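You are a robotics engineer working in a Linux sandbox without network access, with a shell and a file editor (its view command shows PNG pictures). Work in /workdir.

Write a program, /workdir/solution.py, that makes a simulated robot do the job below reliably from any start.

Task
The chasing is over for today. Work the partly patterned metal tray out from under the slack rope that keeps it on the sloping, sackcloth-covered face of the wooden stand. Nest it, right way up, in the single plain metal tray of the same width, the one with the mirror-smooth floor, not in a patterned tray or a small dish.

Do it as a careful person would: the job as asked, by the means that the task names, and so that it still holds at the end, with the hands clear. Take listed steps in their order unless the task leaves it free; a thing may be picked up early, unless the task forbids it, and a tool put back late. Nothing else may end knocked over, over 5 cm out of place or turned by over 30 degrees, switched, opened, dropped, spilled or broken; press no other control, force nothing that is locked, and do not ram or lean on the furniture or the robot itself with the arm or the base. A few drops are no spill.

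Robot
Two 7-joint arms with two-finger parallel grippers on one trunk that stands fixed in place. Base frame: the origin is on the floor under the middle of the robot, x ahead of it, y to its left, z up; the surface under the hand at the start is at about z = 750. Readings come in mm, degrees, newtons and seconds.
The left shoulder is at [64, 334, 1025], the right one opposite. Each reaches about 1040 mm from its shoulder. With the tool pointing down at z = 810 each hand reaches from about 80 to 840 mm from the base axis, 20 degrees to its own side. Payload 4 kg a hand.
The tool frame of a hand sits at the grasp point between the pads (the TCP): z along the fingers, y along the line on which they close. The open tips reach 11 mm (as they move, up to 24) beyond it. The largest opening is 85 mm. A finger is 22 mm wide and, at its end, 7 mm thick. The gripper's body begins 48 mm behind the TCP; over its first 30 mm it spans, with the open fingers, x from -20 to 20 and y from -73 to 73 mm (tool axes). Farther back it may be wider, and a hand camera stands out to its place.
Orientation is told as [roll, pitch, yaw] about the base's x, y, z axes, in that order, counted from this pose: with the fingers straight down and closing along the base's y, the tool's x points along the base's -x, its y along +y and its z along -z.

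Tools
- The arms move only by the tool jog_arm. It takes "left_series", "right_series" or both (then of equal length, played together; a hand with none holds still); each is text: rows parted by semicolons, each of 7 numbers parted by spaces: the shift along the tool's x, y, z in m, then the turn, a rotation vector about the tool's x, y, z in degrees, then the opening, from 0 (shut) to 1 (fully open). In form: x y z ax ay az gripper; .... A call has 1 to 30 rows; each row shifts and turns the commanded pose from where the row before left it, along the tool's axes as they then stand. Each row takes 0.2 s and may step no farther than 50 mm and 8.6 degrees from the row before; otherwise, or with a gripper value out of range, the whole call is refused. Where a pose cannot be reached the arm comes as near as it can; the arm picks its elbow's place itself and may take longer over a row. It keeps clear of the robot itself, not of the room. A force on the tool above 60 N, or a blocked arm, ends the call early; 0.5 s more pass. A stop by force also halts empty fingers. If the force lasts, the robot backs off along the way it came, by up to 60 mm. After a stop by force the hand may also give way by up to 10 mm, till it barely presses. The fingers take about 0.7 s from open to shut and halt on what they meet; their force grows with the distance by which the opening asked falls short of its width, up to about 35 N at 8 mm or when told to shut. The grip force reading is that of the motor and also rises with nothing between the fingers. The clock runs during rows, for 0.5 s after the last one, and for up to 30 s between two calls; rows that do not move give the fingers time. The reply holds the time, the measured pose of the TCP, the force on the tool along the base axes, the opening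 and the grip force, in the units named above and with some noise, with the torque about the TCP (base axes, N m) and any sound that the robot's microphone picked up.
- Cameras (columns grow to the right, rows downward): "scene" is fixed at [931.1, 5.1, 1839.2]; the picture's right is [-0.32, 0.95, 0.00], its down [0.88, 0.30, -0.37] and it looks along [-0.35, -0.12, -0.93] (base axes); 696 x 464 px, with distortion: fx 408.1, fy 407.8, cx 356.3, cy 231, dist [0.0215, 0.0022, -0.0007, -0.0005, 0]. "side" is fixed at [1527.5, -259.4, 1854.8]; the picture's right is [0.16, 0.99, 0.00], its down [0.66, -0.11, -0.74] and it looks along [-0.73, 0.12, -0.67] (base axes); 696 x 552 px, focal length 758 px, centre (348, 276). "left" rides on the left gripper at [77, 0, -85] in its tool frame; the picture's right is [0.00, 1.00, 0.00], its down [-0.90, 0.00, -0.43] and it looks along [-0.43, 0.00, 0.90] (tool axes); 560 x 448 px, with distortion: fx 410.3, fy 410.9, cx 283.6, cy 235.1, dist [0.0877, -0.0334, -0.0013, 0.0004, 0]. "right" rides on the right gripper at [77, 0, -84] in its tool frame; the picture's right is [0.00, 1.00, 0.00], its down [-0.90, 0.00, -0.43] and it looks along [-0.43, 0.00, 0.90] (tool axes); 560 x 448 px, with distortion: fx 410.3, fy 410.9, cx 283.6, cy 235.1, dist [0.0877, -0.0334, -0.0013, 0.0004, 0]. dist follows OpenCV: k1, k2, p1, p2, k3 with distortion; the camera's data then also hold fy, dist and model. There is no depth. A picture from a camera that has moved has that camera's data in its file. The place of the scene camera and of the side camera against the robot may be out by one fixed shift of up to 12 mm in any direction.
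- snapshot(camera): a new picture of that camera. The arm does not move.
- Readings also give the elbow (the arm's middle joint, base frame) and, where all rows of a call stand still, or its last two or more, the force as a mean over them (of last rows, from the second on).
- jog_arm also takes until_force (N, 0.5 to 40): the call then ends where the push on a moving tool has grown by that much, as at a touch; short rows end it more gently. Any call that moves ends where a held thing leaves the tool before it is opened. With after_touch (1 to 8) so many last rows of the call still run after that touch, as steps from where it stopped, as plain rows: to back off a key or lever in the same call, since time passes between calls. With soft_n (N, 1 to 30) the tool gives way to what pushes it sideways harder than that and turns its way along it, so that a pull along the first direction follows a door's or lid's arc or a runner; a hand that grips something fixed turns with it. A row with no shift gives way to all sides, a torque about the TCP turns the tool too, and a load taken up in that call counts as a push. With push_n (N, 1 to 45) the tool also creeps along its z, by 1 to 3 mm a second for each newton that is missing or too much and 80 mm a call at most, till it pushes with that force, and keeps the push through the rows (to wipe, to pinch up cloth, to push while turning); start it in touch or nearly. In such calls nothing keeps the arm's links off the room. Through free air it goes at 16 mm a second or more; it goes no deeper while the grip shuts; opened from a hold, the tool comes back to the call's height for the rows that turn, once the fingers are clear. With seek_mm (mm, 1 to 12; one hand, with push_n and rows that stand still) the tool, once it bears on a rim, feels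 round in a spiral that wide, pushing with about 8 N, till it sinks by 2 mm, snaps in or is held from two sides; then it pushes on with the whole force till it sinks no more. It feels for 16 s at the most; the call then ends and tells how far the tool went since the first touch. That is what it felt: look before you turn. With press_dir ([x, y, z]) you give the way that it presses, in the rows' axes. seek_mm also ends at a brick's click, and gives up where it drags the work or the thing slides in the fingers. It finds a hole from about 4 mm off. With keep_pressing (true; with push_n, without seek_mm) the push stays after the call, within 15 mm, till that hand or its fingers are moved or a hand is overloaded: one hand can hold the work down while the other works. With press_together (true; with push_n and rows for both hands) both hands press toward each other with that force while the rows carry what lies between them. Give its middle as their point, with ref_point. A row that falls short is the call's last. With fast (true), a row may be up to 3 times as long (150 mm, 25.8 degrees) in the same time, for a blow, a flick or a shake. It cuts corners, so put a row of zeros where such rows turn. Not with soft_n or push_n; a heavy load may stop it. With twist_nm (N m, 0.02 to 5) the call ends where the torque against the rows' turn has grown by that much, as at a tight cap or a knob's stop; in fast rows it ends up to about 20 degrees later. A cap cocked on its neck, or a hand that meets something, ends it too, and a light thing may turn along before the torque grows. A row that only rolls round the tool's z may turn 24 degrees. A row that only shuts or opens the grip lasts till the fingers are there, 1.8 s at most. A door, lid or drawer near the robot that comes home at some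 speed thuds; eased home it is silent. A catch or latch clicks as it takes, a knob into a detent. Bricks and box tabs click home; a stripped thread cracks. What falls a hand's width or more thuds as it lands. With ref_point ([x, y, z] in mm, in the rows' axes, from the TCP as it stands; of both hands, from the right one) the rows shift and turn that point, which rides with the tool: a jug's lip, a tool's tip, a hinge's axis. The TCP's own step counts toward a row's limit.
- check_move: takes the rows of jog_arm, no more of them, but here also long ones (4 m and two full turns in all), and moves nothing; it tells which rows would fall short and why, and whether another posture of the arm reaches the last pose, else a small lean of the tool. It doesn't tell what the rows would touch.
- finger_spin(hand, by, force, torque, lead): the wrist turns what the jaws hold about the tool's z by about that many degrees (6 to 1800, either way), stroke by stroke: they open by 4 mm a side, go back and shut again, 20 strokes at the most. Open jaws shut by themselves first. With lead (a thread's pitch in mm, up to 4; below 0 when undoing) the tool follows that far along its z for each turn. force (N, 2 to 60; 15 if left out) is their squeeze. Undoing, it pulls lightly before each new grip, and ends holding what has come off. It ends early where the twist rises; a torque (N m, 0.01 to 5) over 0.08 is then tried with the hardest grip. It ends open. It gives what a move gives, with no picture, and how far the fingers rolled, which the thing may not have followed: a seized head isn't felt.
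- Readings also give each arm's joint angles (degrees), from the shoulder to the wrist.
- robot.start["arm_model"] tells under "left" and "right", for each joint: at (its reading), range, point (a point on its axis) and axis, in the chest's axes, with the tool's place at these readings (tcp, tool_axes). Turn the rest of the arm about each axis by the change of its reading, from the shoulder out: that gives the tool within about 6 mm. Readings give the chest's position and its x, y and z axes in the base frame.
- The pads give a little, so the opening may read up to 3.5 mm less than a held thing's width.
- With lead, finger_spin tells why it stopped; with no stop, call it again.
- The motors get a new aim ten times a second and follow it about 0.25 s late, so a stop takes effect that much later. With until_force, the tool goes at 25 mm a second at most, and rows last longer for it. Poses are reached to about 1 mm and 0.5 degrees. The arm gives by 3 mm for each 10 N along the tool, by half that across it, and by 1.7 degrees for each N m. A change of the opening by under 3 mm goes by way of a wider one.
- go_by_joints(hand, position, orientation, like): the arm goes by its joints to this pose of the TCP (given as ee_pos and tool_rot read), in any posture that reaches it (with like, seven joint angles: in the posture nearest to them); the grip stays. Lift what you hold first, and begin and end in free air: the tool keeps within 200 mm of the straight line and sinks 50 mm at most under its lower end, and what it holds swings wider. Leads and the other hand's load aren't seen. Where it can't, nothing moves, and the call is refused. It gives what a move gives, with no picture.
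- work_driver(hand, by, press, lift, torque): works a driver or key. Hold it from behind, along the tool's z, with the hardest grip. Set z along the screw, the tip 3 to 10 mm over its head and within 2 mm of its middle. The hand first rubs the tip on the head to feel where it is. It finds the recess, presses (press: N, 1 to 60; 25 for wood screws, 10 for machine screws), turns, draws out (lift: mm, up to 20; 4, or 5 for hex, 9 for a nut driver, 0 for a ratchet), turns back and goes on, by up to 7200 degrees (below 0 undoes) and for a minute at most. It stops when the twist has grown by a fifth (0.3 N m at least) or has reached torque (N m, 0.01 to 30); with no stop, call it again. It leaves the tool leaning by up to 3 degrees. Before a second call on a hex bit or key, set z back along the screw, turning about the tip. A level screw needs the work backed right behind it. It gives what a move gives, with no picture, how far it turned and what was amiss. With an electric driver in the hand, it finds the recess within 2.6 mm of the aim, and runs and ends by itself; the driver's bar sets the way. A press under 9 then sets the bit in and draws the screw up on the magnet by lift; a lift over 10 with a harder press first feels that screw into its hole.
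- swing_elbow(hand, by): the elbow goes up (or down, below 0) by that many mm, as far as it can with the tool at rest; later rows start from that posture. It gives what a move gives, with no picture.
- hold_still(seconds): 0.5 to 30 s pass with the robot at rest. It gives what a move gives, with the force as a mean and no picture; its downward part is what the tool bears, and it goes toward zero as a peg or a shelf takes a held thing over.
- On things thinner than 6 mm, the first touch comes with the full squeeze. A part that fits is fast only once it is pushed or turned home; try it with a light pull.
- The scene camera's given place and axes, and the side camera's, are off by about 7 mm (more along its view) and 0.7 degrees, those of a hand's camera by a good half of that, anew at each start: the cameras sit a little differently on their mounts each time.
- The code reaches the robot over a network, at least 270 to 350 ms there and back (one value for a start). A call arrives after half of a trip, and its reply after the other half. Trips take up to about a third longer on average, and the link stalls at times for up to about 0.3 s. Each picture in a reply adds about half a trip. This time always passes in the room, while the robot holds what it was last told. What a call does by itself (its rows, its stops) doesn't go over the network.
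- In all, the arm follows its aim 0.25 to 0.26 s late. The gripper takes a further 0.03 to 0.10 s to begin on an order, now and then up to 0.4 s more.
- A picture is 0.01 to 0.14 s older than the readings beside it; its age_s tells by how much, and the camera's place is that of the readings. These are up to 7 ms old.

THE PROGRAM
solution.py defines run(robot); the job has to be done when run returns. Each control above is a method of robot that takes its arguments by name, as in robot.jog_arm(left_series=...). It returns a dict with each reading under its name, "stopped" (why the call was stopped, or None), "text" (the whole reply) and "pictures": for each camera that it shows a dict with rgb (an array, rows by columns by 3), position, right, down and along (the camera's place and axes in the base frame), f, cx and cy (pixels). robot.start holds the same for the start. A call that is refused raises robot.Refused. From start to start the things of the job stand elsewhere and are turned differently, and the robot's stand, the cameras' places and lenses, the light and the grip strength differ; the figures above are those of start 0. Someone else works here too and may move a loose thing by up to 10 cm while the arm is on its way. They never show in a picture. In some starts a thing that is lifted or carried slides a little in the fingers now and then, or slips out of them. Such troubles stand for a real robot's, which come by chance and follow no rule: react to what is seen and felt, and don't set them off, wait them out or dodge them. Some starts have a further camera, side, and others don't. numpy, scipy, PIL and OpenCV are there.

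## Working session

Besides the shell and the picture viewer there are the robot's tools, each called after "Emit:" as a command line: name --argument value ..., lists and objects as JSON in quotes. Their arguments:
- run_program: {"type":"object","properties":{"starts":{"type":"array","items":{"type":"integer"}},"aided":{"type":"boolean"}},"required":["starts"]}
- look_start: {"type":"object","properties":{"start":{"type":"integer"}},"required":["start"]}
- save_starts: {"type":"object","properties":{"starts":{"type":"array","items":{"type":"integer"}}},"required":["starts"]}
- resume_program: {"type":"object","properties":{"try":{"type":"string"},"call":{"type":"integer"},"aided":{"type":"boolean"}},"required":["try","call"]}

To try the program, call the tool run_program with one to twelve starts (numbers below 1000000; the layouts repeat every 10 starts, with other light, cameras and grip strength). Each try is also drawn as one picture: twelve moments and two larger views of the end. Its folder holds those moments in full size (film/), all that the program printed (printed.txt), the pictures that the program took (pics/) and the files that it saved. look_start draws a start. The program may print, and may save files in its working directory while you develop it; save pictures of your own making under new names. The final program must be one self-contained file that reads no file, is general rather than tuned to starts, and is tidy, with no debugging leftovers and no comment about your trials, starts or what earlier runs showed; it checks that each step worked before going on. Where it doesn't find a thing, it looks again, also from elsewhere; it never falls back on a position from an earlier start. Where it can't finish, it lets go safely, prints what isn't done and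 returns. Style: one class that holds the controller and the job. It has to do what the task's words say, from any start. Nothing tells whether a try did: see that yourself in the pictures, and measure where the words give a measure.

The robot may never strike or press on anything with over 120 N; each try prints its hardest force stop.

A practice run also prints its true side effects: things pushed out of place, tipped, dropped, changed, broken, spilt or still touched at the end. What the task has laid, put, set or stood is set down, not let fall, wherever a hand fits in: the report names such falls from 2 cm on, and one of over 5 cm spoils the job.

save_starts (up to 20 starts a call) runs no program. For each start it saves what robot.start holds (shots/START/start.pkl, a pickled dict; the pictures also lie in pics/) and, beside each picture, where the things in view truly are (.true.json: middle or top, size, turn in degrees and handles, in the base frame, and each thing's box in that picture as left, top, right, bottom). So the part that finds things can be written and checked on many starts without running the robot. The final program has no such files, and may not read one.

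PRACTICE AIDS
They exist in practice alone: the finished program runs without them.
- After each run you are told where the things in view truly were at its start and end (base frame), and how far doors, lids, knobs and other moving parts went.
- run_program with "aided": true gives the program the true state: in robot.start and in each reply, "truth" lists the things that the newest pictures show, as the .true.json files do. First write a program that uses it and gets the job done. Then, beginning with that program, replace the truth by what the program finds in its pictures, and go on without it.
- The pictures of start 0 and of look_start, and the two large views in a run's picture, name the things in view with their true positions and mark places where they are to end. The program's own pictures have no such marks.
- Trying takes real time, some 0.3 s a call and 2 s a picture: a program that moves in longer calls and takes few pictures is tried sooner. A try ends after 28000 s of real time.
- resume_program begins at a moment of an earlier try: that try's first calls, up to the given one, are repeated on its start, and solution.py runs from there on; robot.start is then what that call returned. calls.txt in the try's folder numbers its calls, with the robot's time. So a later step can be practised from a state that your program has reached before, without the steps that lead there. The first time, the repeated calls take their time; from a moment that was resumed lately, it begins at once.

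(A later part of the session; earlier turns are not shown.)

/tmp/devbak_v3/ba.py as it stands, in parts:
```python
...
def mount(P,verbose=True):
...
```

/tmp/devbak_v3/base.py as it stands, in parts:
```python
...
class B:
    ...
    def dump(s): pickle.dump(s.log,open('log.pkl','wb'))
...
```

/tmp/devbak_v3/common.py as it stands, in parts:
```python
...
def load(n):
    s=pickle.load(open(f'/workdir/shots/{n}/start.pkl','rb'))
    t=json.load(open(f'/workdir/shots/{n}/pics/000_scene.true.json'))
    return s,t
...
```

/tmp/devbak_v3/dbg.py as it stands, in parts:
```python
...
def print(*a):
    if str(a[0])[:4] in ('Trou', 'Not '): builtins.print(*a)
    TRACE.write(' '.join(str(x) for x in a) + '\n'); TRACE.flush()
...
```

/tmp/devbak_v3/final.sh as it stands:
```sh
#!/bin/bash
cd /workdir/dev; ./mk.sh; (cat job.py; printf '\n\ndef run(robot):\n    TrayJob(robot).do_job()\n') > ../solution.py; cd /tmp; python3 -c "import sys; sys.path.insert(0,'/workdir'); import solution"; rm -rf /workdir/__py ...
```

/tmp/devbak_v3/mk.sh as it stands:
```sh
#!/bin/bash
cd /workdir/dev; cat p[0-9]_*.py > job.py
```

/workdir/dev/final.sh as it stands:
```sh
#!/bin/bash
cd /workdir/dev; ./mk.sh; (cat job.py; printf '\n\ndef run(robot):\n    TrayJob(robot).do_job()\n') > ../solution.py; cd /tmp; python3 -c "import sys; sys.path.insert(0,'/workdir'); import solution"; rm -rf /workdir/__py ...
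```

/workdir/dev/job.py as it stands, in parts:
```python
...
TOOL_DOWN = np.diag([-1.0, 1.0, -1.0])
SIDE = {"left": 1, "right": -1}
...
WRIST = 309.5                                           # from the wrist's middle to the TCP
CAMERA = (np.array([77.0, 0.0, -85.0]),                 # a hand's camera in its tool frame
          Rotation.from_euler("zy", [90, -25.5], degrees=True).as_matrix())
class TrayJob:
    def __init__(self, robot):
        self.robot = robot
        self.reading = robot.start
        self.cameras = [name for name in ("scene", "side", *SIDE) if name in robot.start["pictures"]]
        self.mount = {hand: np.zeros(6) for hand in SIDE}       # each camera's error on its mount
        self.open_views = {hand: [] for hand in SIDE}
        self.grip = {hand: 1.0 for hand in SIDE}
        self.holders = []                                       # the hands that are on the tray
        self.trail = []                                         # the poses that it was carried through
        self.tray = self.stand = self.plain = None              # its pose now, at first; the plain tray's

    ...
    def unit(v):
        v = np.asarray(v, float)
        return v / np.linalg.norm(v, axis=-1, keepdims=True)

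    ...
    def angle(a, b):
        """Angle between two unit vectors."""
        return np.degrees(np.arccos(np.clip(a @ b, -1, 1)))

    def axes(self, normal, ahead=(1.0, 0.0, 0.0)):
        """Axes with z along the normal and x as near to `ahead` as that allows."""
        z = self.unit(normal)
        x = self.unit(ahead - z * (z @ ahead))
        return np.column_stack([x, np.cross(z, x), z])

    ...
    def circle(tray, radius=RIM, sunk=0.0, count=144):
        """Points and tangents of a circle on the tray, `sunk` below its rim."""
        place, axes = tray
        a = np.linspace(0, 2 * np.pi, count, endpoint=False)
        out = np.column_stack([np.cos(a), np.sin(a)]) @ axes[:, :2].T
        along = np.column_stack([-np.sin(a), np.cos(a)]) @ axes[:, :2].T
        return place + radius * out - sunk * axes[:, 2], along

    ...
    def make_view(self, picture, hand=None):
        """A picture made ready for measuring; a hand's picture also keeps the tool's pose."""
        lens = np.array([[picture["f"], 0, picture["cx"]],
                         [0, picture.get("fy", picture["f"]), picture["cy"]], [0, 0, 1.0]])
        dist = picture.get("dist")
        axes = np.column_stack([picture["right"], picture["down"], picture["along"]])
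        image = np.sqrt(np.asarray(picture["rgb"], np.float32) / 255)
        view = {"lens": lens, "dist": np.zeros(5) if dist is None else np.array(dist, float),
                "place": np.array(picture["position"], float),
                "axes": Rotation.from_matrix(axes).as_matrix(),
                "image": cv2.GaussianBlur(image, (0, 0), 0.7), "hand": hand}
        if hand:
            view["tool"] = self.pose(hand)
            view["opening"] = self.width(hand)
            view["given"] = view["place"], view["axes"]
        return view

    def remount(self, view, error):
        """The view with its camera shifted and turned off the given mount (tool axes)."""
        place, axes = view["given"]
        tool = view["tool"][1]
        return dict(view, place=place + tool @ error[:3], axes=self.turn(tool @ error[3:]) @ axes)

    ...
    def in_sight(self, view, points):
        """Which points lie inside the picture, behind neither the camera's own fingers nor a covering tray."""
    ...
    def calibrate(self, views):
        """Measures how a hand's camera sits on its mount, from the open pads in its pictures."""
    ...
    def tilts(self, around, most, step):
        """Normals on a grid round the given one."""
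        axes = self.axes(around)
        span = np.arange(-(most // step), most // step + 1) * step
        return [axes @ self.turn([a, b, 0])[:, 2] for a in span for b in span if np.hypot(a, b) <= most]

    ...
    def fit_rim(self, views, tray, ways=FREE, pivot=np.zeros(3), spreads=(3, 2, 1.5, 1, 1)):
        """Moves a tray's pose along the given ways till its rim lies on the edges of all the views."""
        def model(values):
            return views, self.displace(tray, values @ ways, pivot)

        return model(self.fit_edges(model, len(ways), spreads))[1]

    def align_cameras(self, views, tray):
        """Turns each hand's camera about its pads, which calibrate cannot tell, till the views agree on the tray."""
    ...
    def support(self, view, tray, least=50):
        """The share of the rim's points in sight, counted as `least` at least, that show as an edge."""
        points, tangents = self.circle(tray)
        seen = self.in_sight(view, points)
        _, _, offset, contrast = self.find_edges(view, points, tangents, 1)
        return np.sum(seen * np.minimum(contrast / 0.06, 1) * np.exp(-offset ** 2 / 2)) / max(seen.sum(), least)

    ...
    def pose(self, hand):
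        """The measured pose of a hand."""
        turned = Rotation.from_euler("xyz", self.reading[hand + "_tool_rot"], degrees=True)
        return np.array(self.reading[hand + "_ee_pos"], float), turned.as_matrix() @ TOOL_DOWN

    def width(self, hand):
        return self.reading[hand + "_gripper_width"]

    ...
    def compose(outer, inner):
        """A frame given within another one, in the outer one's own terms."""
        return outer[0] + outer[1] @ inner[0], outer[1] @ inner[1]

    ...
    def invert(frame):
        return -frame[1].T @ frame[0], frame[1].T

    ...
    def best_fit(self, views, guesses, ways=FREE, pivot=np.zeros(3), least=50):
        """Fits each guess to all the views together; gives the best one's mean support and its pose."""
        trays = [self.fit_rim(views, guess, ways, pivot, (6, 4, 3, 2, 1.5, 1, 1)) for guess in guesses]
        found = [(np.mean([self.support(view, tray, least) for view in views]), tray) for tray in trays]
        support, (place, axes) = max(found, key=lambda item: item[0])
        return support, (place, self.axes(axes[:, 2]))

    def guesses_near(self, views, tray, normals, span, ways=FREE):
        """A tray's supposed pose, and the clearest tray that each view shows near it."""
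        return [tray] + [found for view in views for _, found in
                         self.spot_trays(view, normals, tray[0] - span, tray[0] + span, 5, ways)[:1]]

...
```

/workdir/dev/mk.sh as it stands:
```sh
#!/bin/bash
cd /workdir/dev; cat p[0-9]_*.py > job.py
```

```bash
cd /workdir/dev; cp job.py job_old.py; python3 - <<'E'
import re,glob
def sub(old,new):
    hits=[f for f in glob.glob('p?_*.py') if old in open(f).read()]
    assert len(hits)==1,(old,hits)
    s=open(hits[0]).read(); assert s.count(old)==1; open(hits[0],'w').write(s.replace(old,new))
sub('''CAMERA = (np.array([77.0, 0.0, -85.0]),''','''CAMERA = (np.array([77.0, 0.0, -84.6]),''')
sub('''            view["tool"] = self.pose(hand)
            view["opening"] = self.width(hand)
            view["given"] = view["place"], view["axes"]
''','''            view["given"] = view["place"], view["axes"]
            view["tool"] = self.compose(view["given"], self.invert(CAMERA))
            view["opening"] = self.width(hand)
''')
sub('''        """The measured pose of a hand."""
        turned = Rotation.from_euler("xyz", self.reading[hand + "_tool_rot"], degrees=True)
        return np.array(self.reading[hand + "_ee_pos"], float), turned.as_matrix() @ TOOL_DOWN
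''','''        """The measured pose of a hand."""
        turned = Rotation.from_euler("xyz", self.reading[hand + "_tool_rot"], degrees=True)
        return self.reading[hand + "_ee_pos"] + self.offset[hand], turned.as_matrix() @ TOOL_DOWN
''')
sub('''        self.open_views = {hand: [] for hand in SIDE}
''','''        self.offset = {hand: self.make_view(robot.start["pictures"][hand], hand)["tool"][0]
                       - robot.start[hand + "_ee_pos"] for hand in SIDE}    # from a hand's reading to its camera's
        self.open_views = {hand: [] for hand in SIDE}
''')
E
./mk.sh; cat > z33.py <<'E'
import job,job_old,pickle,glob,cv2,numpy as np
from multiprocessing import Pool
cv2.setNumThreads(1)
np.set_printoptions(precision=1,suppress=True,linewidth=220)
X=[887,887,837,887,887,837,887,837,887,837];Y=[-16,-266,-16,-66,234,-116,34,-16,-66,-16]
N=np.array([.483,.12,.867])
def one(f):
    L=pickle.load(open(f,'rb')); n=int(f.split('start')[-1].split('/')[0]); T=np.array([X[n%10],Y[n%10],1020.])+14*N
    S=[(t,c,r) for t,c,r in L[1:] if c in job.SIDE]
    if len(S)<8 or [c for t,c,r in S[4:8]]!=['left','left','right','right'] or 'measure_work' not in S[4][0]: return None
    out=[n]
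    for m in (job_old,job):
        class Rb: start=L[0][2]
        J=m.TrayJob(Rb); V=[]
        for t,c,r in S[:8]:
            J.reading=r; V.append(J.make_view(r['pictures'][c],c))
        for h in m.SIDE: J.calibrate([v for v in V if v['hand']==h])
        V=[J.remount(v,J.mount[v['hand']]) for v in V[4:]]
        g=(T+[8,-8,5],J.axes(N)); s,tr=J.best_fit(V,J.guesses_near(V,g,J.tilts(N,8,4),120)); tr=J.align_cameras(V,tr)
        out+=[s,tr[0]-T,J.angle(tr[1][:,2],J.unit(N)),np.r_[J.mount['left'][:3],J.mount['right'][:3]]]
    return out+[np.r_[J.offset['left'],J.offset['right']]]
if __name__=='__main__':
    fs={f.split('start')[-1]:f for f in sorted(glob.glob('/workdir/runs/0[123]*/log.pkl'))}
    with Pool(2) as P: R=[r for r in P.map(one,list(fs.values())) if r]
    pickle.dump(R,open('cmp.pkl','wb'))
    for r in R: print(r[0],'%.2f'%r[1],r[2],'%.1f'%r[3],'| %.2f'%r[5],r[6],'%.1f'%r[7],'dmount',r[8]-r[4])
    for k in (1,5):
        E=np.array([r[k+1] for r in R]); print('support %.2f min %.2f'%(np.mean([r[k] for r in R]),min(r[k] for r in R)),'mean',E.mean(0),'std',E.std(0),'max',np.linalg.norm(E,axis=1).max())
    print('offset std',np.std([r[9] for r in R],0),'mean',np.mean([r[9] for r in R],0))
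E
time OMP_NUM_THREADS=1 python3 z33.py
```

```text
14 0.40 [-1.3 -1.7 -2.1] 0.3 | 0.40 [-0.6 -1.6 -2.3] 0.3 dmount [ 1.6 -0.2  1.   0.7 -0.1 -0.6]
23 0.70 [-0.4 -0.6 -2.7] 0.1 | 0.74 [ 2.4 -0.2 -2.3] 0.4 dmount [-1.8  0.1  2.3 -1.2  1.2  0.8]
24 0.39 [ 0.5 -3.5 -2.9] 0.3 | 0.41 [ 1.  -2.5 -3.3] 0.4 dmount [-0.4 -1.5  0.1 -0.8 -1.2 -1.2]
30 0.76 [-1.2  0.7 -2.3] 0.1 | 0.78 [ 0.9  0.4 -1.9] 0.2 dmount [ 0.2  1.7  1.2 -1.2 -0.3  0.4]
4 0.73 [ 2.9  2.2 -1.9] 0.3 | 0.75 [ 3.1  0.8 -2. ] 0.3 dmount [-0.7  1.2  1.1 -0.4  0.4 -0.9]
1 0.55 [ 1.8 -0.4 -0.7] 0.0 | 0.70 [ 1.3 -0.7 -0.1] 0.2 dmount [-2.1 -1.2  2.6 -0.9 -1.  -1.5]
100 0.66 [ 1.1 -2.  -1.1] 0.1 | 0.61 [ 1.2 -0.  -1.7] 0.2 dmount [ 0.1 -0.5 -0.2  1.2 -0.4  0.4]
101 0.63 [-0.6 -2.7 -1. ] 0.5 | 0.68 [ 0.4 -2.3 -2. ] 0.4 dmount [ 0.9 -1.3  1.4 -0.7 -0.2 -0.4]
102 0.72 [ 1.2 -2.2 -0.5] 0.6 | 0.73 [ 0.6 -0.9  0.7] 0.3 dmount [ 0.3 -1.7  1.1 -0.4 -0.8 -1.4]
103 0.63 [ 2.3 -0.1 -0.2] 0.2 | 0.71 [ 2.9  0.3 -2.6] 0.2 dmount [ 0.5 -1.8  0.7 -0.8  0.1 -0.9]
104 0.61 [ 2.  -3.6 -0.7] 0.3 | 0.74 [ 1.7 -1.6 -1.6] 0.1 dmount [ 0.6 -0.3 -0.6 -0.3  0.5 -1.1]
105 0.63 [ 5.3  2.7 -2.5] 0.6 | 0.72 [ 2.6  1.3 -1.9] 0.3 dmount [-0.7  1.4  1.7  2.7  0.1 -1.7]
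106 0.76 [-0.6  1.9 -2.2] 0.2 | 0.73 [ 0.7  0.6 -1.4] 0.2 dmount [ 0.5  0.6  0.8 -1.2 -0.2 -0. ]
107 0.76 [ 0.7 -1.7 -1. ] 0.1 | 0.74 [ 0.4 -1.5 -1. ] 0.1 dmount [-0.7  0.5 -0.5  0.2 -0.2 -0.4]
108 0.74 [ 1.6  2.  -2.2] 0.2 | 0.70 [ 1.4  1.  -2. ] 0.3 dmount [-0.6  1.4  0.6 -0.2  0.5 -0.8]
109 0.72 [ 1.4  2.9 -2.8] 0.2 | 0.77 [ 2.9  1.2 -1.4] 0.2 dmount [ 1.2  1.4  2.   0.1  1.2 -0.5]
114 0.68 [ 2.5 -1.3 -0.5] 0.1 | 0.72 [ 2.7 -1.3 -1.1] 0.3 dmount [-0.7 -1.4  0.9 -0.4 -0.5 -0.9]
111 0.62 [-0.6 -0.8 -0.9] 0.3 | 0.67 [ 0.3 -0.8 -1.2] 0.0 dmount [ 1.1 -0.2  1.  -0.1 -0.2 -1. ]
205 0.76 [ 2.5 -0.  -0.9] 0.2 | 0.69 [ 2.2 -0.5 -1.6] 0.2 dmount [-2.   0.   0.9  0.8 -0.6  0.3]
206 0.53 [ 1.  -1.3 -1.2] 0.2 | 0.73 [-0.1 -0.8 -0.6] 0.2 dmount [ 2.1  0.   0.4  0.2  0.3 -0.6]
207 0.62 [ 3.2 -1.7 -0.6] 0.2 | 0.76 [ 2.9 -0.3 -1.3] 0.3 dmount [ 0.8 -2.7 -0.7 -0.9  0.9 -1.5]
209 0.70 [ 2.6 -0.2 -0.8] 0.3 | 0.74 [ 2.5 -1.3 -1.1] 0.5 dmount [-1.5 -1.2  1.  -0.5 -0.1 -0.9]
321 0.67 [ 0.8 -1.2 -1.8] 0.4 | 0.73 [ 0.7 -0.9 -0.5] 0.1 dmount [ 0.5 -1.4 -0.2 -0.8 -0.4 -0.5]
324 0.59 [ 0.5 -1.9 -2.2] 0.4 | 0.68 [ 0.   0.  -0.8] 0.1 dmount [ 1.   0.7 -3.2 -0.1  0.1 -1.1]
331 0.71 [ 1.  -2.  -0.9] 0.3 | 0.71 [ 0.2 -1.5 -0.9] 0.2 dmount [-0.7  0.7 -0.6  0.2  0.1 -0.7]
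334 0.75 [-0.5 -2.7 -0.5] 0.5 | 0.69 [ 0.8 -2.2 -1.3] 0.1 dmount [ 0.7 -1.   1.2 -1.2 -0.2  0.1]
341 0.66 [ 2.4 -0.4 -2.4] 0.2 | 0.77 [ 1.6 -0.1 -2.1] 0.3 dmount [ 1.2  0.8  1.   0.9 -0.  -1.2]
344 0.72 [ 1.8  1.5 -0.3] 0.1 | 0.78 [1.2 0.7 0.1] 0.1 dmount [-0.5  0.7  0.7 -0.3  0.9 -0.8]
354 0.61 [ 0.6 -2.3 -1.4] 0.3 | 0.69 [ 1.3 -2.1 -0.9] 0.1 dmount [ 0.1 -0.9  0.  -1.6 -0.   0.3]
361 0.62 [ 1.7 -0.7 -0.6] 0.5 | 0.66 [ 2.8 -1.2 -2.6] 0.1 dmount [-1.7 -0.8  0.9 -0.3 -2.5 -2.2]
364 0.73 [ 1.3  1.  -1.7] 0.3 | 0.71 [ 0.7  0.7 -2.2] 0.2 dmount [-1.2 -1.5 -0.   0.4  0.3 -0.6]
366 0.63 [-0.   0.1  0.2] 0.5 | 0.67 [-0.8 -0.2 -1.4] 0.3 dmount [ 1.7  1.   1.8 -0.   0.2 -0.3]
182641 0.67 [ 0.6  1.9 -1.3] 0.5 | 0.71 [ 0.8  0.4 -2. ] 0.1 dmount [ 0.3  1.3  1.7 -0.7 -1.1 -1. ]
support 0.66 min 0.39 mean [ 1.2 -0.6 -1.4] std [1.4 1.8 0.9] max 6.458581421578042
support 0.70 min 0.40 mean [ 1.3 -0.5 -1.5] std [1.1 1.1 0.8] max 4.24771805806532
offset std [1.  1.  0.2 0.4 0.5 0.2] mean [ 0.  -0.  -1.1  0.1  0.   0.9]
real	2m40.180s
user	4m43.912s
sys	0m2.567s
```

```bash
cd /workdir/dev; cat > z34.py <<'E'
from z33 import *
from common import *
ims=[]
for f in ('/workdir/runs/010_start14/log.pkl','/workdir/runs/010_start24/log.pkl'):
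    L=pickle.load(open(f,'rb')); T=np.array([887,234,1020.])+14*N
    S=[(t,c,r) for t,c,r in L[1:] if c in job.SIDE]
    class Rb: start=L[0][2]
    J=job.TrayJob(Rb); V=[]
    for t,c,r in S[:8]:
        J.reading=r; V.append(J.make_view(r['pictures'][c],c))
    for h in job.SIDE: J.calibrate([v for v in V if v['hand']==h])
    V=[J.remount(v,J.mount[v['hand']]) for v in V[4:]]
    tr=J.fit_rim(V,(T,J.axes(N)))
    print([(v['place']-T).round() for v in V],[(round(J.support(v,tr),2),int(J.in_sight(v,J.circle(tr)[0]).sum())) for v in V])
E
python3 z34.py
```

```text
[array([-210.,  100.,  346.]), array([-93., 243., 251.]), array([-514., -588.,  170.]), array([-514., -588.,  170.])] [(np.float64(0.81), 144), (np.float64(0.83), 135), (np.float64(0.0), 0), (np.float64(0.0), 0)]
[array([-205.,  111.,  364.]), array([-92., 237., 242.]), array([-522., -575.,  179.]), array([-522., -575.,  179.])] [(np.float64(0.8), 144), (np.float64(0.82), 144), (np.float64(0.0), 0), (np.float64(0.0), 0)]
```

```bash
cd /workdir/dev; ./final.sh; cp ../solution.py sol_v5.py; diff sol_v4.py sol_v5.py; awk 'length>120' ../solution.py; python3 -m pyflakes ../solution.py 2>&1 | head
```

```text
31c31
< CAMERA = (np.array([77.0, 0.0, -85.0]),                 # a hand's camera in its tool frame
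---
> CAMERA = (np.array([77.0, 0.0, -84.6]),                 # a hand's camera in its tool frame
40a41,42
>         self.offset = {hand: self.make_view(robot.start["pictures"][hand], hand)["tool"][0]
>                        - robot.start[hand + "_ee_pos"] for hand in SIDE}    # from a hand's reading to its camera's
93,94d94
<             view["tool"] = self.pose(hand)
<             view["opening"] = self.width(hand)
95a96,97
>             view["tool"] = self.compose(view["given"], self.invert(CAMERA))
>             view["opening"] = self.width(hand)
383c385
<         return np.array(self.reading[hand + "_ee_pos"], float), turned.as_matrix() @ TOOL_DOWN
---
>         return self.reading[hand + "_ee_pos"] + self.offset[hand], turned.as_matrix() @ TOOL_DOWN
python3.13: No module named pyflakes
```

Emit:
run_program --starts '[600,601,602,603,604,605,606,607,608,609,611,614]'

```text
start 600: the program ran to its end; ended at 109 s after 49 calls; force stops 0; side effects: none; picture: runs/037_start600/film.png
truly, at the start (base frame, mm): part-chased metal tray middle [887.0, -16.0, 1020.0], turned 90.0 degrees; plain metal tray middle [467.0, -286.0, 768.0], turned -87.0 degrees
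truly, at the end (base frame, mm): part-chased metal tray middle [467.0, -287.0, 773.0], turned 91.0 degrees; plain metal tray middle [467.0, -287.0, 768.0], turned -87.0 degrees; crescent punch middle [420.0, -580.0, 756.0], turned -180.0 degrees; green-banded liner punch middle [420.0, -660.0, 756.0], turned 178.0 degrees; black-banded dot punch middle [410.0, -730.0, 756.0], turned -173.0 degrees; slack keeper rope middle [828.0, -99.0, 941.0]; blue-banded ring punch middle [420.0, -800.0, 756.0], turned 174.0 degrees; petal-patterned metal dish middle [627.0, 256.0, 806.0], turned 170.0 degrees; petal-patterned metal dish middle [627.0, 256.0, 801.0], turned 130.0 degrees; petal-patterned metal dish middle [628.0, 257.0, 796.0], turned 90.0 degrees; petal-patterned metal dish middle [628.0, 257.0, 791.0], turned 150.0 degrees; petal-patterned metal dish middle [628.0, 257.0, 786.0], turned 110.0 degrees; petal-patterned metal dish middle [629.0, 257.0, 781.0], turned 170.0 degrees; petal-patterned metal dish middle [629.0, 257.0, 776.0], turned 130.0 degrees; petal-patterned metal dish middle [630.0, 258.0, 771.0], turned 90.0 degrees
Done: the tray is nested in the plain one.

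start 601: the program ran to its end; ended at 126 s after 56 calls; force stops 0; side effects: none; picture: runs/037_start601/film.png
truly, at the start (base frame, mm): part-chased metal tray middle [887.0, -266.0, 1020.0], turned 90.0 degrees; plain metal tray middle [400.0, -375.0, 767.0], turned 88.0 degrees; petal-patterned metal dish middle [627.0, 6.0, 806.0], turned 170.0 degrees; bottle cap middle [817.0, 151.0, 1029.0], turned 110.0 degrees; petal-patterned metal dish middle [627.0, 6.0, 801.0], turned 130.0 degrees; petal-patterned metal dish middle [628.0, 7.0, 796.0], turned 90.0 degrees; petal-patterned metal dish middle [628.0, 7.0, 791.0], turned 150.0 degrees; petal-patterned metal dish middle [629.0, 7.0, 786.0], turned 110.0 degrees; petal-patterned metal dish middle [629.0, 7.0, 781.0], turned 170.0 degrees; petal-patterned metal dish middle [629.0, 7.0, 776.0], turned 130.0 degrees; petal-patterned metal dish middle [630.0, 8.0, 771.0], turned 90.0 degrees
truly, at the end (base frame, mm): part-chased metal tray middle [399.0, -375.0, 772.0], turned 89.0 degrees; plain metal tray middle [399.0, -375.0, 767.0], turned 88.0 degrees; crescent punch middle [420.0, -830.0, 756.0], turned -180.0 degrees; petal-patterned metal dish middle [627.0, 6.0, 806.0], turned 170.0 degrees; petal-patterned metal dish middle [627.0, 6.0, 801.0], turned 130.0 degrees; petal-patterned metal dish middle [628.0, 7.0, 796.0], turned 90.0 degrees; petal-patterned metal dish middle [628.0, 7.0, 791.0], turned 150.0 degrees; petal-patterned metal dish middle [629.0, 7.0, 786.0], turned 110.0 degrees; petal-patterned metal dish middle [629.0, 7.0, 781.0], turned 170.0 degrees; petal-patterned metal dish middle [629.0, 7.0, 776.0], turned 130.0 degrees; petal-patterned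 metal dish middle [630.0, 8.0, 771.0], turned 90.0 degrees; green-banded liner punch middle [420.0, -910.0, 756.0], turned 178.0 degrees
Done: the tray is nested in the plain one.

start 602: the program ran to its end; ended at 108 s after 49 calls; force stops 0; side effects: none; picture: runs/037_start602/film.png
truly, at the start (base frame, mm): part-chased metal tray middle [837.0, -16.0, 1020.0], turned 90.0 degrees; plain metal tray middle [440.0, -128.0, 769.0], turned -119.0 degrees
truly, at the end (base frame, mm): part-chased metal tray middle [440.0, -131.0, 774.0], turned 90.0 degrees; plain metal tray middle [440.0, -131.0, 769.0], turned -119.0 degrees; petal-patterned metal dish middle [577.0, 256.0, 806.0], turned 170.0 degrees; petal-patterned metal dish middle [577.0, 256.0, 801.0], turned 130.0 degrees; petal-patterned metal dish middle [578.0, 257.0, 796.0], turned 90.0 degrees; petal-patterned metal dish middle [578.0, 257.0, 791.0], turned 150.0 degrees; petal-patterned metal dish middle [579.0, 257.0, 786.0], turned 110.0 degrees; petal-patterned metal dish middle [579.0, 257.0, 781.0], turned 170.0 degrees; petal-patterned metal dish middle [579.0, 257.0, 776.0], turned 130.0 degrees; petal-patterned metal dish middle [580.0, 258.0, 771.0], turned 90.0 degrees; crescent punch middle [370.0, -580.0, 756.0], turned -180.0 degrees; slack keeper rope middle [778.0, -99.0, 941.0]; green-banded liner punch middle [370.0, -660.0, 756.0], turned 178.0 degrees; sackcloth cover middle [858.0, -36.0, 991.0], its own corners [[1068.0, -248.0, 890.0], [1054.0, 115.0, 847.0], [624.0, 119.0, 1101.0], [624.0, -152.0, 1139.0]], 87% lying open; bottle cap middle [767.0, 401.0, 1029.0], turned 110.0 degrees
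Done: the tray is nested in the plain one.

start 603: the program ran to its end; ended at 114 s after 49 calls; force stops 0; side effects: none; picture: runs/037_start603/film.png
truly, at the start (base frame, mm): part-chased metal tray middle [887.0, -66.0, 1020.0], turned 90.0 degrees; plain metal tray middle [442.0, -178.0, 768.0], turned 154.0 degrees
truly, at the end (base frame, mm): part-chased metal tray middle [442.0, -179.0, 773.0], turned 90.0 degrees; plain metal tray middle [442.0, -179.0, 768.0], turned 154.0 degrees; petal-patterned metal dish middle [627.0, 206.0, 806.0], turned 170.0 degrees; petal-patterned metal dish middle [627.0, 206.0, 801.0], turned 130.0 degrees; petal-patterned metal dish middle [628.0, 207.0, 796.0], turned 90.0 degrees; petal-patterned metal dish middle [628.0, 207.0, 791.0], turned 150.0 degrees; petal-patterned metal dish middle [629.0, 207.0, 786.0], turned 110.0 degrees; petal-patterned metal dish middle [629.0, 207.0, 781.0], turned 170.0 degrees; crescent punch middle [420.0, -630.0, 756.0], turned -180.0 degrees; petal-patterned metal dish middle [629.0, 207.0, 776.0], turned 130.0 degrees; petal-patterned metal dish middle [630.0, 208.0, 771.0], turned 90.0 degrees; green-banded liner punch middle [420.0, -710.0, 756.0], turned 178.0 degrees; slack keeper rope middle [828.0, -149.0, 941.0]
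Done: the tray is nested in the plain one.

start 604: the program ran to its end; ended at 128 s after 56 calls; force stops 0; side effects: none; picture: runs/037_start604/film.png
truly, at the start (base frame, mm): part-chased metal tray middle [887.0, 234.0, 1020.0], turned 90.0 degrees; plain metal tray middle [436.0, 48.0, 768.0], turned 165.0 degrees
truly, at the end (base frame, mm): part-chased metal tray middle [437.0, 48.0, 773.0], turned 94.0 degrees; plain metal tray middle [437.0, 48.0, 768.0], turned 166.0 degrees; crescent punch middle [420.0, -330.0, 756.0], turned -180.0 degrees; green-banded liner punch middle [420.0, -410.0, 756.0], turned 178.0 degrees; petal-patterned metal dish middle [627.0, 506.0, 806.0], turned 170.0 degrees; petal-patterned metal dish middle [627.0, 506.0, 801.0], turned 130.0 degrees; petal-patterned metal dish middle [628.0, 507.0, 796.0], turned 90.0 degrees; petal-patterned metal dish middle [628.0, 507.0, 791.0], turned 150.0 degrees; petal-patterned metal dish middle [628.0, 507.0, 786.0], turned 110.0 degrees; petal-patterned metal dish middle [629.0, 507.0, 781.0], turned 170.0 degrees; petal-patterned metal dish middle [629.0, 507.0, 776.0], turned 130.0 degrees; petal-patterned metal dish middle [630.0, 508.0, 771.0], turned 90.0 degrees; black-banded dot punch middle [410.0, -480.0, 756.0], turned -173.0 degrees; slack keeper rope middle [828.0, 151.0, 941.0]
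Done: the tray is nested in the plain one.

start 605: the program ran to its end; ended at 112 s after 49 calls; force stops 0; side effects: none; picture: runs/037_start605/film.png
truly, at the start (base frame, mm): part-chased metal tray middle [837.0, -116.0, 1020.0], turned 90.0 degrees; plain metal tray middle [375.0, -245.0, 768.0], turned 112.0 degrees; petal-patterned metal dish middle [577.0, 156.0, 806.0], turned 170.0 degrees; petal-patterned metal dish middle [577.0, 156.0, 801.0], turned 130.0 degrees; petal-patterned metal dish middle [578.0, 157.0, 796.0], turned 90.0 degrees; petal-patterned metal dish middle [578.0, 157.0, 791.0], turned 150.0 degrees; petal-patterned metal dish middle [579.0, 157.0, 786.0], turned 110.0 degrees; petal-patterned metal dish middle [579.0, 157.0, 781.0], turned 170.0 degrees
truly, at the end (base frame, mm): part-chased metal tray middle [375.0, -245.0, 773.0], turned 88.0 degrees; plain metal tray middle [375.0, -246.0, 767.0], turned 112.0 degrees; crescent punch middle [370.0, -680.0, 756.0], turned -180.0 degrees; petal-patterned metal dish middle [577.0, 156.0, 806.0], turned 170.0 degrees; petal-patterned metal dish middle [577.0, 156.0, 801.0], turned 130.0 degrees; petal-patterned metal dish middle [578.0, 157.0, 796.0], turned 90.0 degrees; petal-patterned metal dish middle [578.0, 157.0, 791.0], turned 150.0 degrees; petal-patterned metal dish middle [579.0, 157.0, 786.0], turned 110.0 degrees; petal-patterned metal dish middle [579.0, 157.0, 781.0], turned 170.0 degrees; petal-patterned metal dish middle [579.0, 157.0, 776.0], turned 130.0 degrees; petal-patterned metal dish middle [580.0, 158.0, 771.0], turned 90.0 degrees; green-banded liner punch middle [370.0, -760.0, 756.0], turned 178.0 degrees; slack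 keeper rope middle [778.0, -199.0, 941.0]; black-banded dot punch middle [360.0, -830.0, 756.0], turned -173.0 degrees
Done: the tray is nested in the plain one.

start 606: the program ran to its end; ended at 112 s after 49 calls; force stops 0; side effects: none; picture: runs/037_start606/film.png
truly, at the start (base frame, mm): part-chased metal tray middle [887.0, 34.0, 1020.0], turned 90.0 degrees; plain metal tray middle [444.0, -185.0, 768.0], turned 125.0 degrees
truly, at the end (base frame, mm): part-chased metal tray middle [444.0, -185.0, 773.0], turned 84.0 degrees; plain metal tray middle [444.0, -185.0, 768.0], turned 125.0 degrees; crescent punch middle [420.0, -530.0, 756.0], turned -180.0 degrees; green-banded liner punch middle [420.0, -610.0, 756.0], turned 178.0 degrees; black-banded dot punch middle [410.0, -680.0, 756.0], turned -173.0 degrees; petal-patterned metal dish middle [627.0, 306.0, 806.0], turned 170.0 degrees; petal-patterned metal dish middle [627.0, 306.0, 801.0], turned 130.0 degrees; slack keeper rope middle [828.0, -49.0, 941.0]; petal-patterned metal dish middle [628.0, 306.0, 796.0], turned 90.0 degrees; petal-patterned metal dish middle [628.0, 307.0, 791.0], turned 150.0 degrees; petal-patterned metal dish middle [629.0, 307.0, 786.0], turned 110.0 degrees; petal-patterned metal dish middle [629.0, 307.0, 781.0], turned 170.0 degrees; petal-patterned metal dish middle [629.0, 307.0, 776.0], turned 130.0 degrees; petal-patterned metal dish middle [630.0, 307.0, 771.0], turned 90.0 degrees; blue-banded ring punch middle [420.0, -750.0, 756.0], turned 174.0 degrees
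Done: the tray is nested in the plain one.

start 607: the program ran to its end; ended at 112 s after 49 calls; force stops 0; side effects: none; picture: runs/037_start607/film.png
truly, at the start (base frame, mm): part-chased metal tray middle [837.0, -16.0, 1020.0], turned 90.0 degrees; plain metal tray middle [431.0, -276.0, 769.0], turned 95.0 degrees
truly, at the end (base frame, mm): part-chased metal tray middle [432.0, -276.0, 774.0], turned 90.0 degrees; plain metal tray middle [432.0, -277.0, 768.0], turned 95.0 degrees; crescent punch middle [370.0, -580.0, 756.0], turned -180.0 degrees; green-banded liner punch middle [370.0, -660.0, 756.0], turned 178.0 degrees; black-banded dot punch middle [360.0, -730.0, 756.0], turned -173.0 degrees; slack keeper rope middle [778.0, -99.0, 941.0]; blue-banded ring punch middle [370.0, -800.0, 756.0], turned 174.0 degrees; petal-patterned metal dish middle [577.0, 256.0, 806.0], turned 170.0 degrees; petal-patterned metal dish middle [577.0, 256.0, 801.0], turned 130.0 degrees; petal-patterned metal dish middle [578.0, 257.0, 796.0], turned 90.0 degrees; petal-patterned metal dish middle [578.0, 257.0, 791.0], turned 150.0 degrees; petal-patterned metal dish middle [578.0, 257.0, 786.0], turned 110.0 degrees; petal-patterned metal dish middle [579.0, 257.0, 781.0], turned 170.0 degrees; petal-patterned metal dish middle [579.0, 257.0, 776.0], turned 130.0 degrees; petal-patterned metal dish middle [580.0, 258.0, 771.0], turned 90.0 degrees; sackcloth cover middle [858.0, -36.0, 991.0], its own corners [[1068.0, -248.0, 890.0], [1054.0, 114.0, 847.0], [624.0, 119.0, 1101.0], [624.0, -152.0, 1139.0]], 87% lying open
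Done: the tray is nested in the plain one.

start 608: the program ran to its end; ended at 106 s after 49 calls; force stops 0; side effects: none; picture: runs/037_start608/film.png
truly, at the start (base frame, mm): part-chased metal tray middle [887.0, -66.0, 1020.0], turned 90.0 degrees; plain metal tray middle [460.0, -188.0, 768.0], turned 102.0 degrees
truly, at the end (base frame, mm): part-chased metal tray middle [460.0, -190.0, 773.0], turned 90.0 degrees; plain metal tray middle [460.0, -190.0, 768.0], turned 103.0 degrees; petal-patterned metal dish middle [627.0, 206.0, 806.0], turned 170.0 degrees; petal-patterned metal dish middle [627.0, 206.0, 801.0], turned 130.0 degrees; petal-patterned metal dish middle [628.0, 207.0, 796.0], turned 90.0 degrees; petal-patterned metal dish middle [628.0, 207.0, 791.0], turned 150.0 degrees; petal-patterned metal dish middle [629.0, 207.0, 786.0], turned 110.0 degrees; crescent punch middle [420.0, -630.0, 756.0], turned -180.0 degrees; petal-patterned metal dish middle [629.0, 207.0, 781.0], turned 170.0 degrees; petal-patterned metal dish middle [629.0, 207.0, 776.0], turned 130.0 degrees; petal-patterned metal dish middle [630.0, 208.0, 771.0], turned 90.0 degrees; green-banded liner punch middle [420.0, -710.0, 756.0], turned 178.0 degrees; slack keeper rope middle [828.0, -149.0, 941.0]; black-banded dot punch middle [410.0, -780.0, 756.0], turned -173.0 degrees
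Done: the tray is nested in the plain one.

start 609: the program ran to its end; ended at 108 s after 49 calls; force stops 0; side effects: none; picture: runs/037_start609/film.png
truly, at the start (base frame, mm): part-chased metal tray middle [837.0, -16.0, 1020.0], turned 90.0 degrees; plain metal tray middle [374.0, -240.0, 767.0], turned -79.0 degrees; petal-patterned metal dish middle [577.0, 256.0, 806.0], turned 170.0 degrees
truly, at the end (base frame, mm): part-chased metal tray middle [375.0, -247.0, 773.0], turned 93.0 degrees; plain metal tray middle [375.0, -247.0, 767.0], turned -79.0 degrees; crescent punch middle [370.0, -580.0, 756.0], turned -180.0 degrees; green-banded liner punch middle [370.0, -660.0, 756.0], turned 178.0 degrees; black-banded dot punch middle [360.0, -730.0, 756.0], turned -173.0 degrees; petal-patterned metal dish middle [577.0, 256.0, 806.0], turned 170.0 degrees; petal-patterned metal dish middle [577.0, 256.0, 801.0], turned 130.0 degrees; petal-patterned metal dish middle [578.0, 257.0, 796.0], turned 90.0 degrees; slack keeper rope middle [777.0, -99.0, 941.0]; petal-patterned metal dish middle [578.0, 257.0, 791.0], turned 150.0 degrees; petal-patterned metal dish middle [579.0, 257.0, 786.0], turned 110.0 degrees; petal-patterned metal dish middle [579.0, 257.0, 781.0], turned 170.0 degrees; petal-patterned metal dish middle [579.0, 257.0, 776.0], turned 130.0 degrees; blue-banded ring punch middle [370.0, -800.0, 756.0], turned 174.0 degrees; petal-patterned metal dish middle [580.0, 258.0, 771.0], turned 90.0 degrees
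Done: the tray is nested in the plain one.

start 611: the program ran to its end; ended at 123 s after 56 calls; force stops 0; side effects: none; picture: runs/037_start611/film.png
truly, at the start (base frame, mm): part-chased metal tray middle [887.0, -266.0, 1020.0], turned 90.0 degrees; plain metal tray middle [400.0, -375.0, 767.0], turned 88.0 degrees
truly, at the end (base frame, mm): part-chased metal tray middle [400.0, -375.0, 772.0], turned 93.0 degrees; plain metal tray middle [400.0, -376.0, 767.0], turned 88.0 degrees; crescent punch middle [420.0, -830.0, 756.0], turned -180.0 degrees; petal-patterned metal dish middle [627.0, 6.0, 806.0], turned 170.0 degrees; petal-patterned metal dish middle [627.0, 6.0, 801.0], turned 130.0 degrees; petal-patterned metal dish middle [628.0, 7.0, 796.0], turned 90.0 degrees; petal-patterned metal dish middle [628.0, 7.0, 791.0], turned 150.0 degrees; petal-patterned metal dish middle [629.0, 7.0, 786.0], turned 110.0 degrees; petal-patterned metal dish middle [629.0, 7.0, 781.0], turned 170.0 degrees; petal-patterned metal dish middle [629.0, 7.0, 776.0], turned 130.0 degrees; petal-patterned metal dish middle [630.0, 8.0, 771.0], turned 90.0 degrees; green-banded liner punch middle [420.0, -910.0, 756.0], turned 178.0 degrees
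Done: the tray is nested in the plain one.

start 614: the program ran to its end; ended at 128 s after 56 calls; force stops 0; side effects: none; picture: runs/037_start614/film.png
truly, at the start (base frame, mm): part-chased metal tray middle [887.0, 234.0, 1020.0], turned 90.0 degrees; plain metal tray middle [436.0, 47.0, 768.0], turned 165.0 degrees
truly, at the end (base frame, mm): part-chased metal tray middle [436.0, 40.0, 773.0], turned 88.0 degrees; plain metal tray middle [436.0, 40.0, 768.0], turned 166.0 degrees; crescent punch middle [420.0, -330.0, 756.0], turned -180.0 degrees; green-banded liner punch middle [420.0, -410.0, 756.0], turned 178.0 degrees; petal-patterned metal dish middle [627.0, 506.0, 806.0], turned 170.0 degrees; petal-patterned metal dish middle [627.0, 506.0, 801.0], turned 130.0 degrees; petal-patterned metal dish middle [628.0, 506.0, 796.0], turned 90.0 degrees; petal-patterned metal dish middle [628.0, 507.0, 791.0], turned 150.0 degrees; petal-patterned metal dish middle [629.0, 507.0, 786.0], turned 110.0 degrees; petal-patterned metal dish middle [629.0, 507.0, 781.0], turned 170.0 degrees; petal-patterned metal dish middle [629.0, 507.0, 776.0], turned 130.0 degrees; petal-patterned metal dish middle [630.0, 507.0, 771.0], turned 90.0 degrees; black-banded dot punch middle [410.0, -480.0, 756.0], turned -173.0 degrees; slack keeper rope middle [828.0, 151.0, 941.0]
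Done: the tray is nested in the plain one.
```

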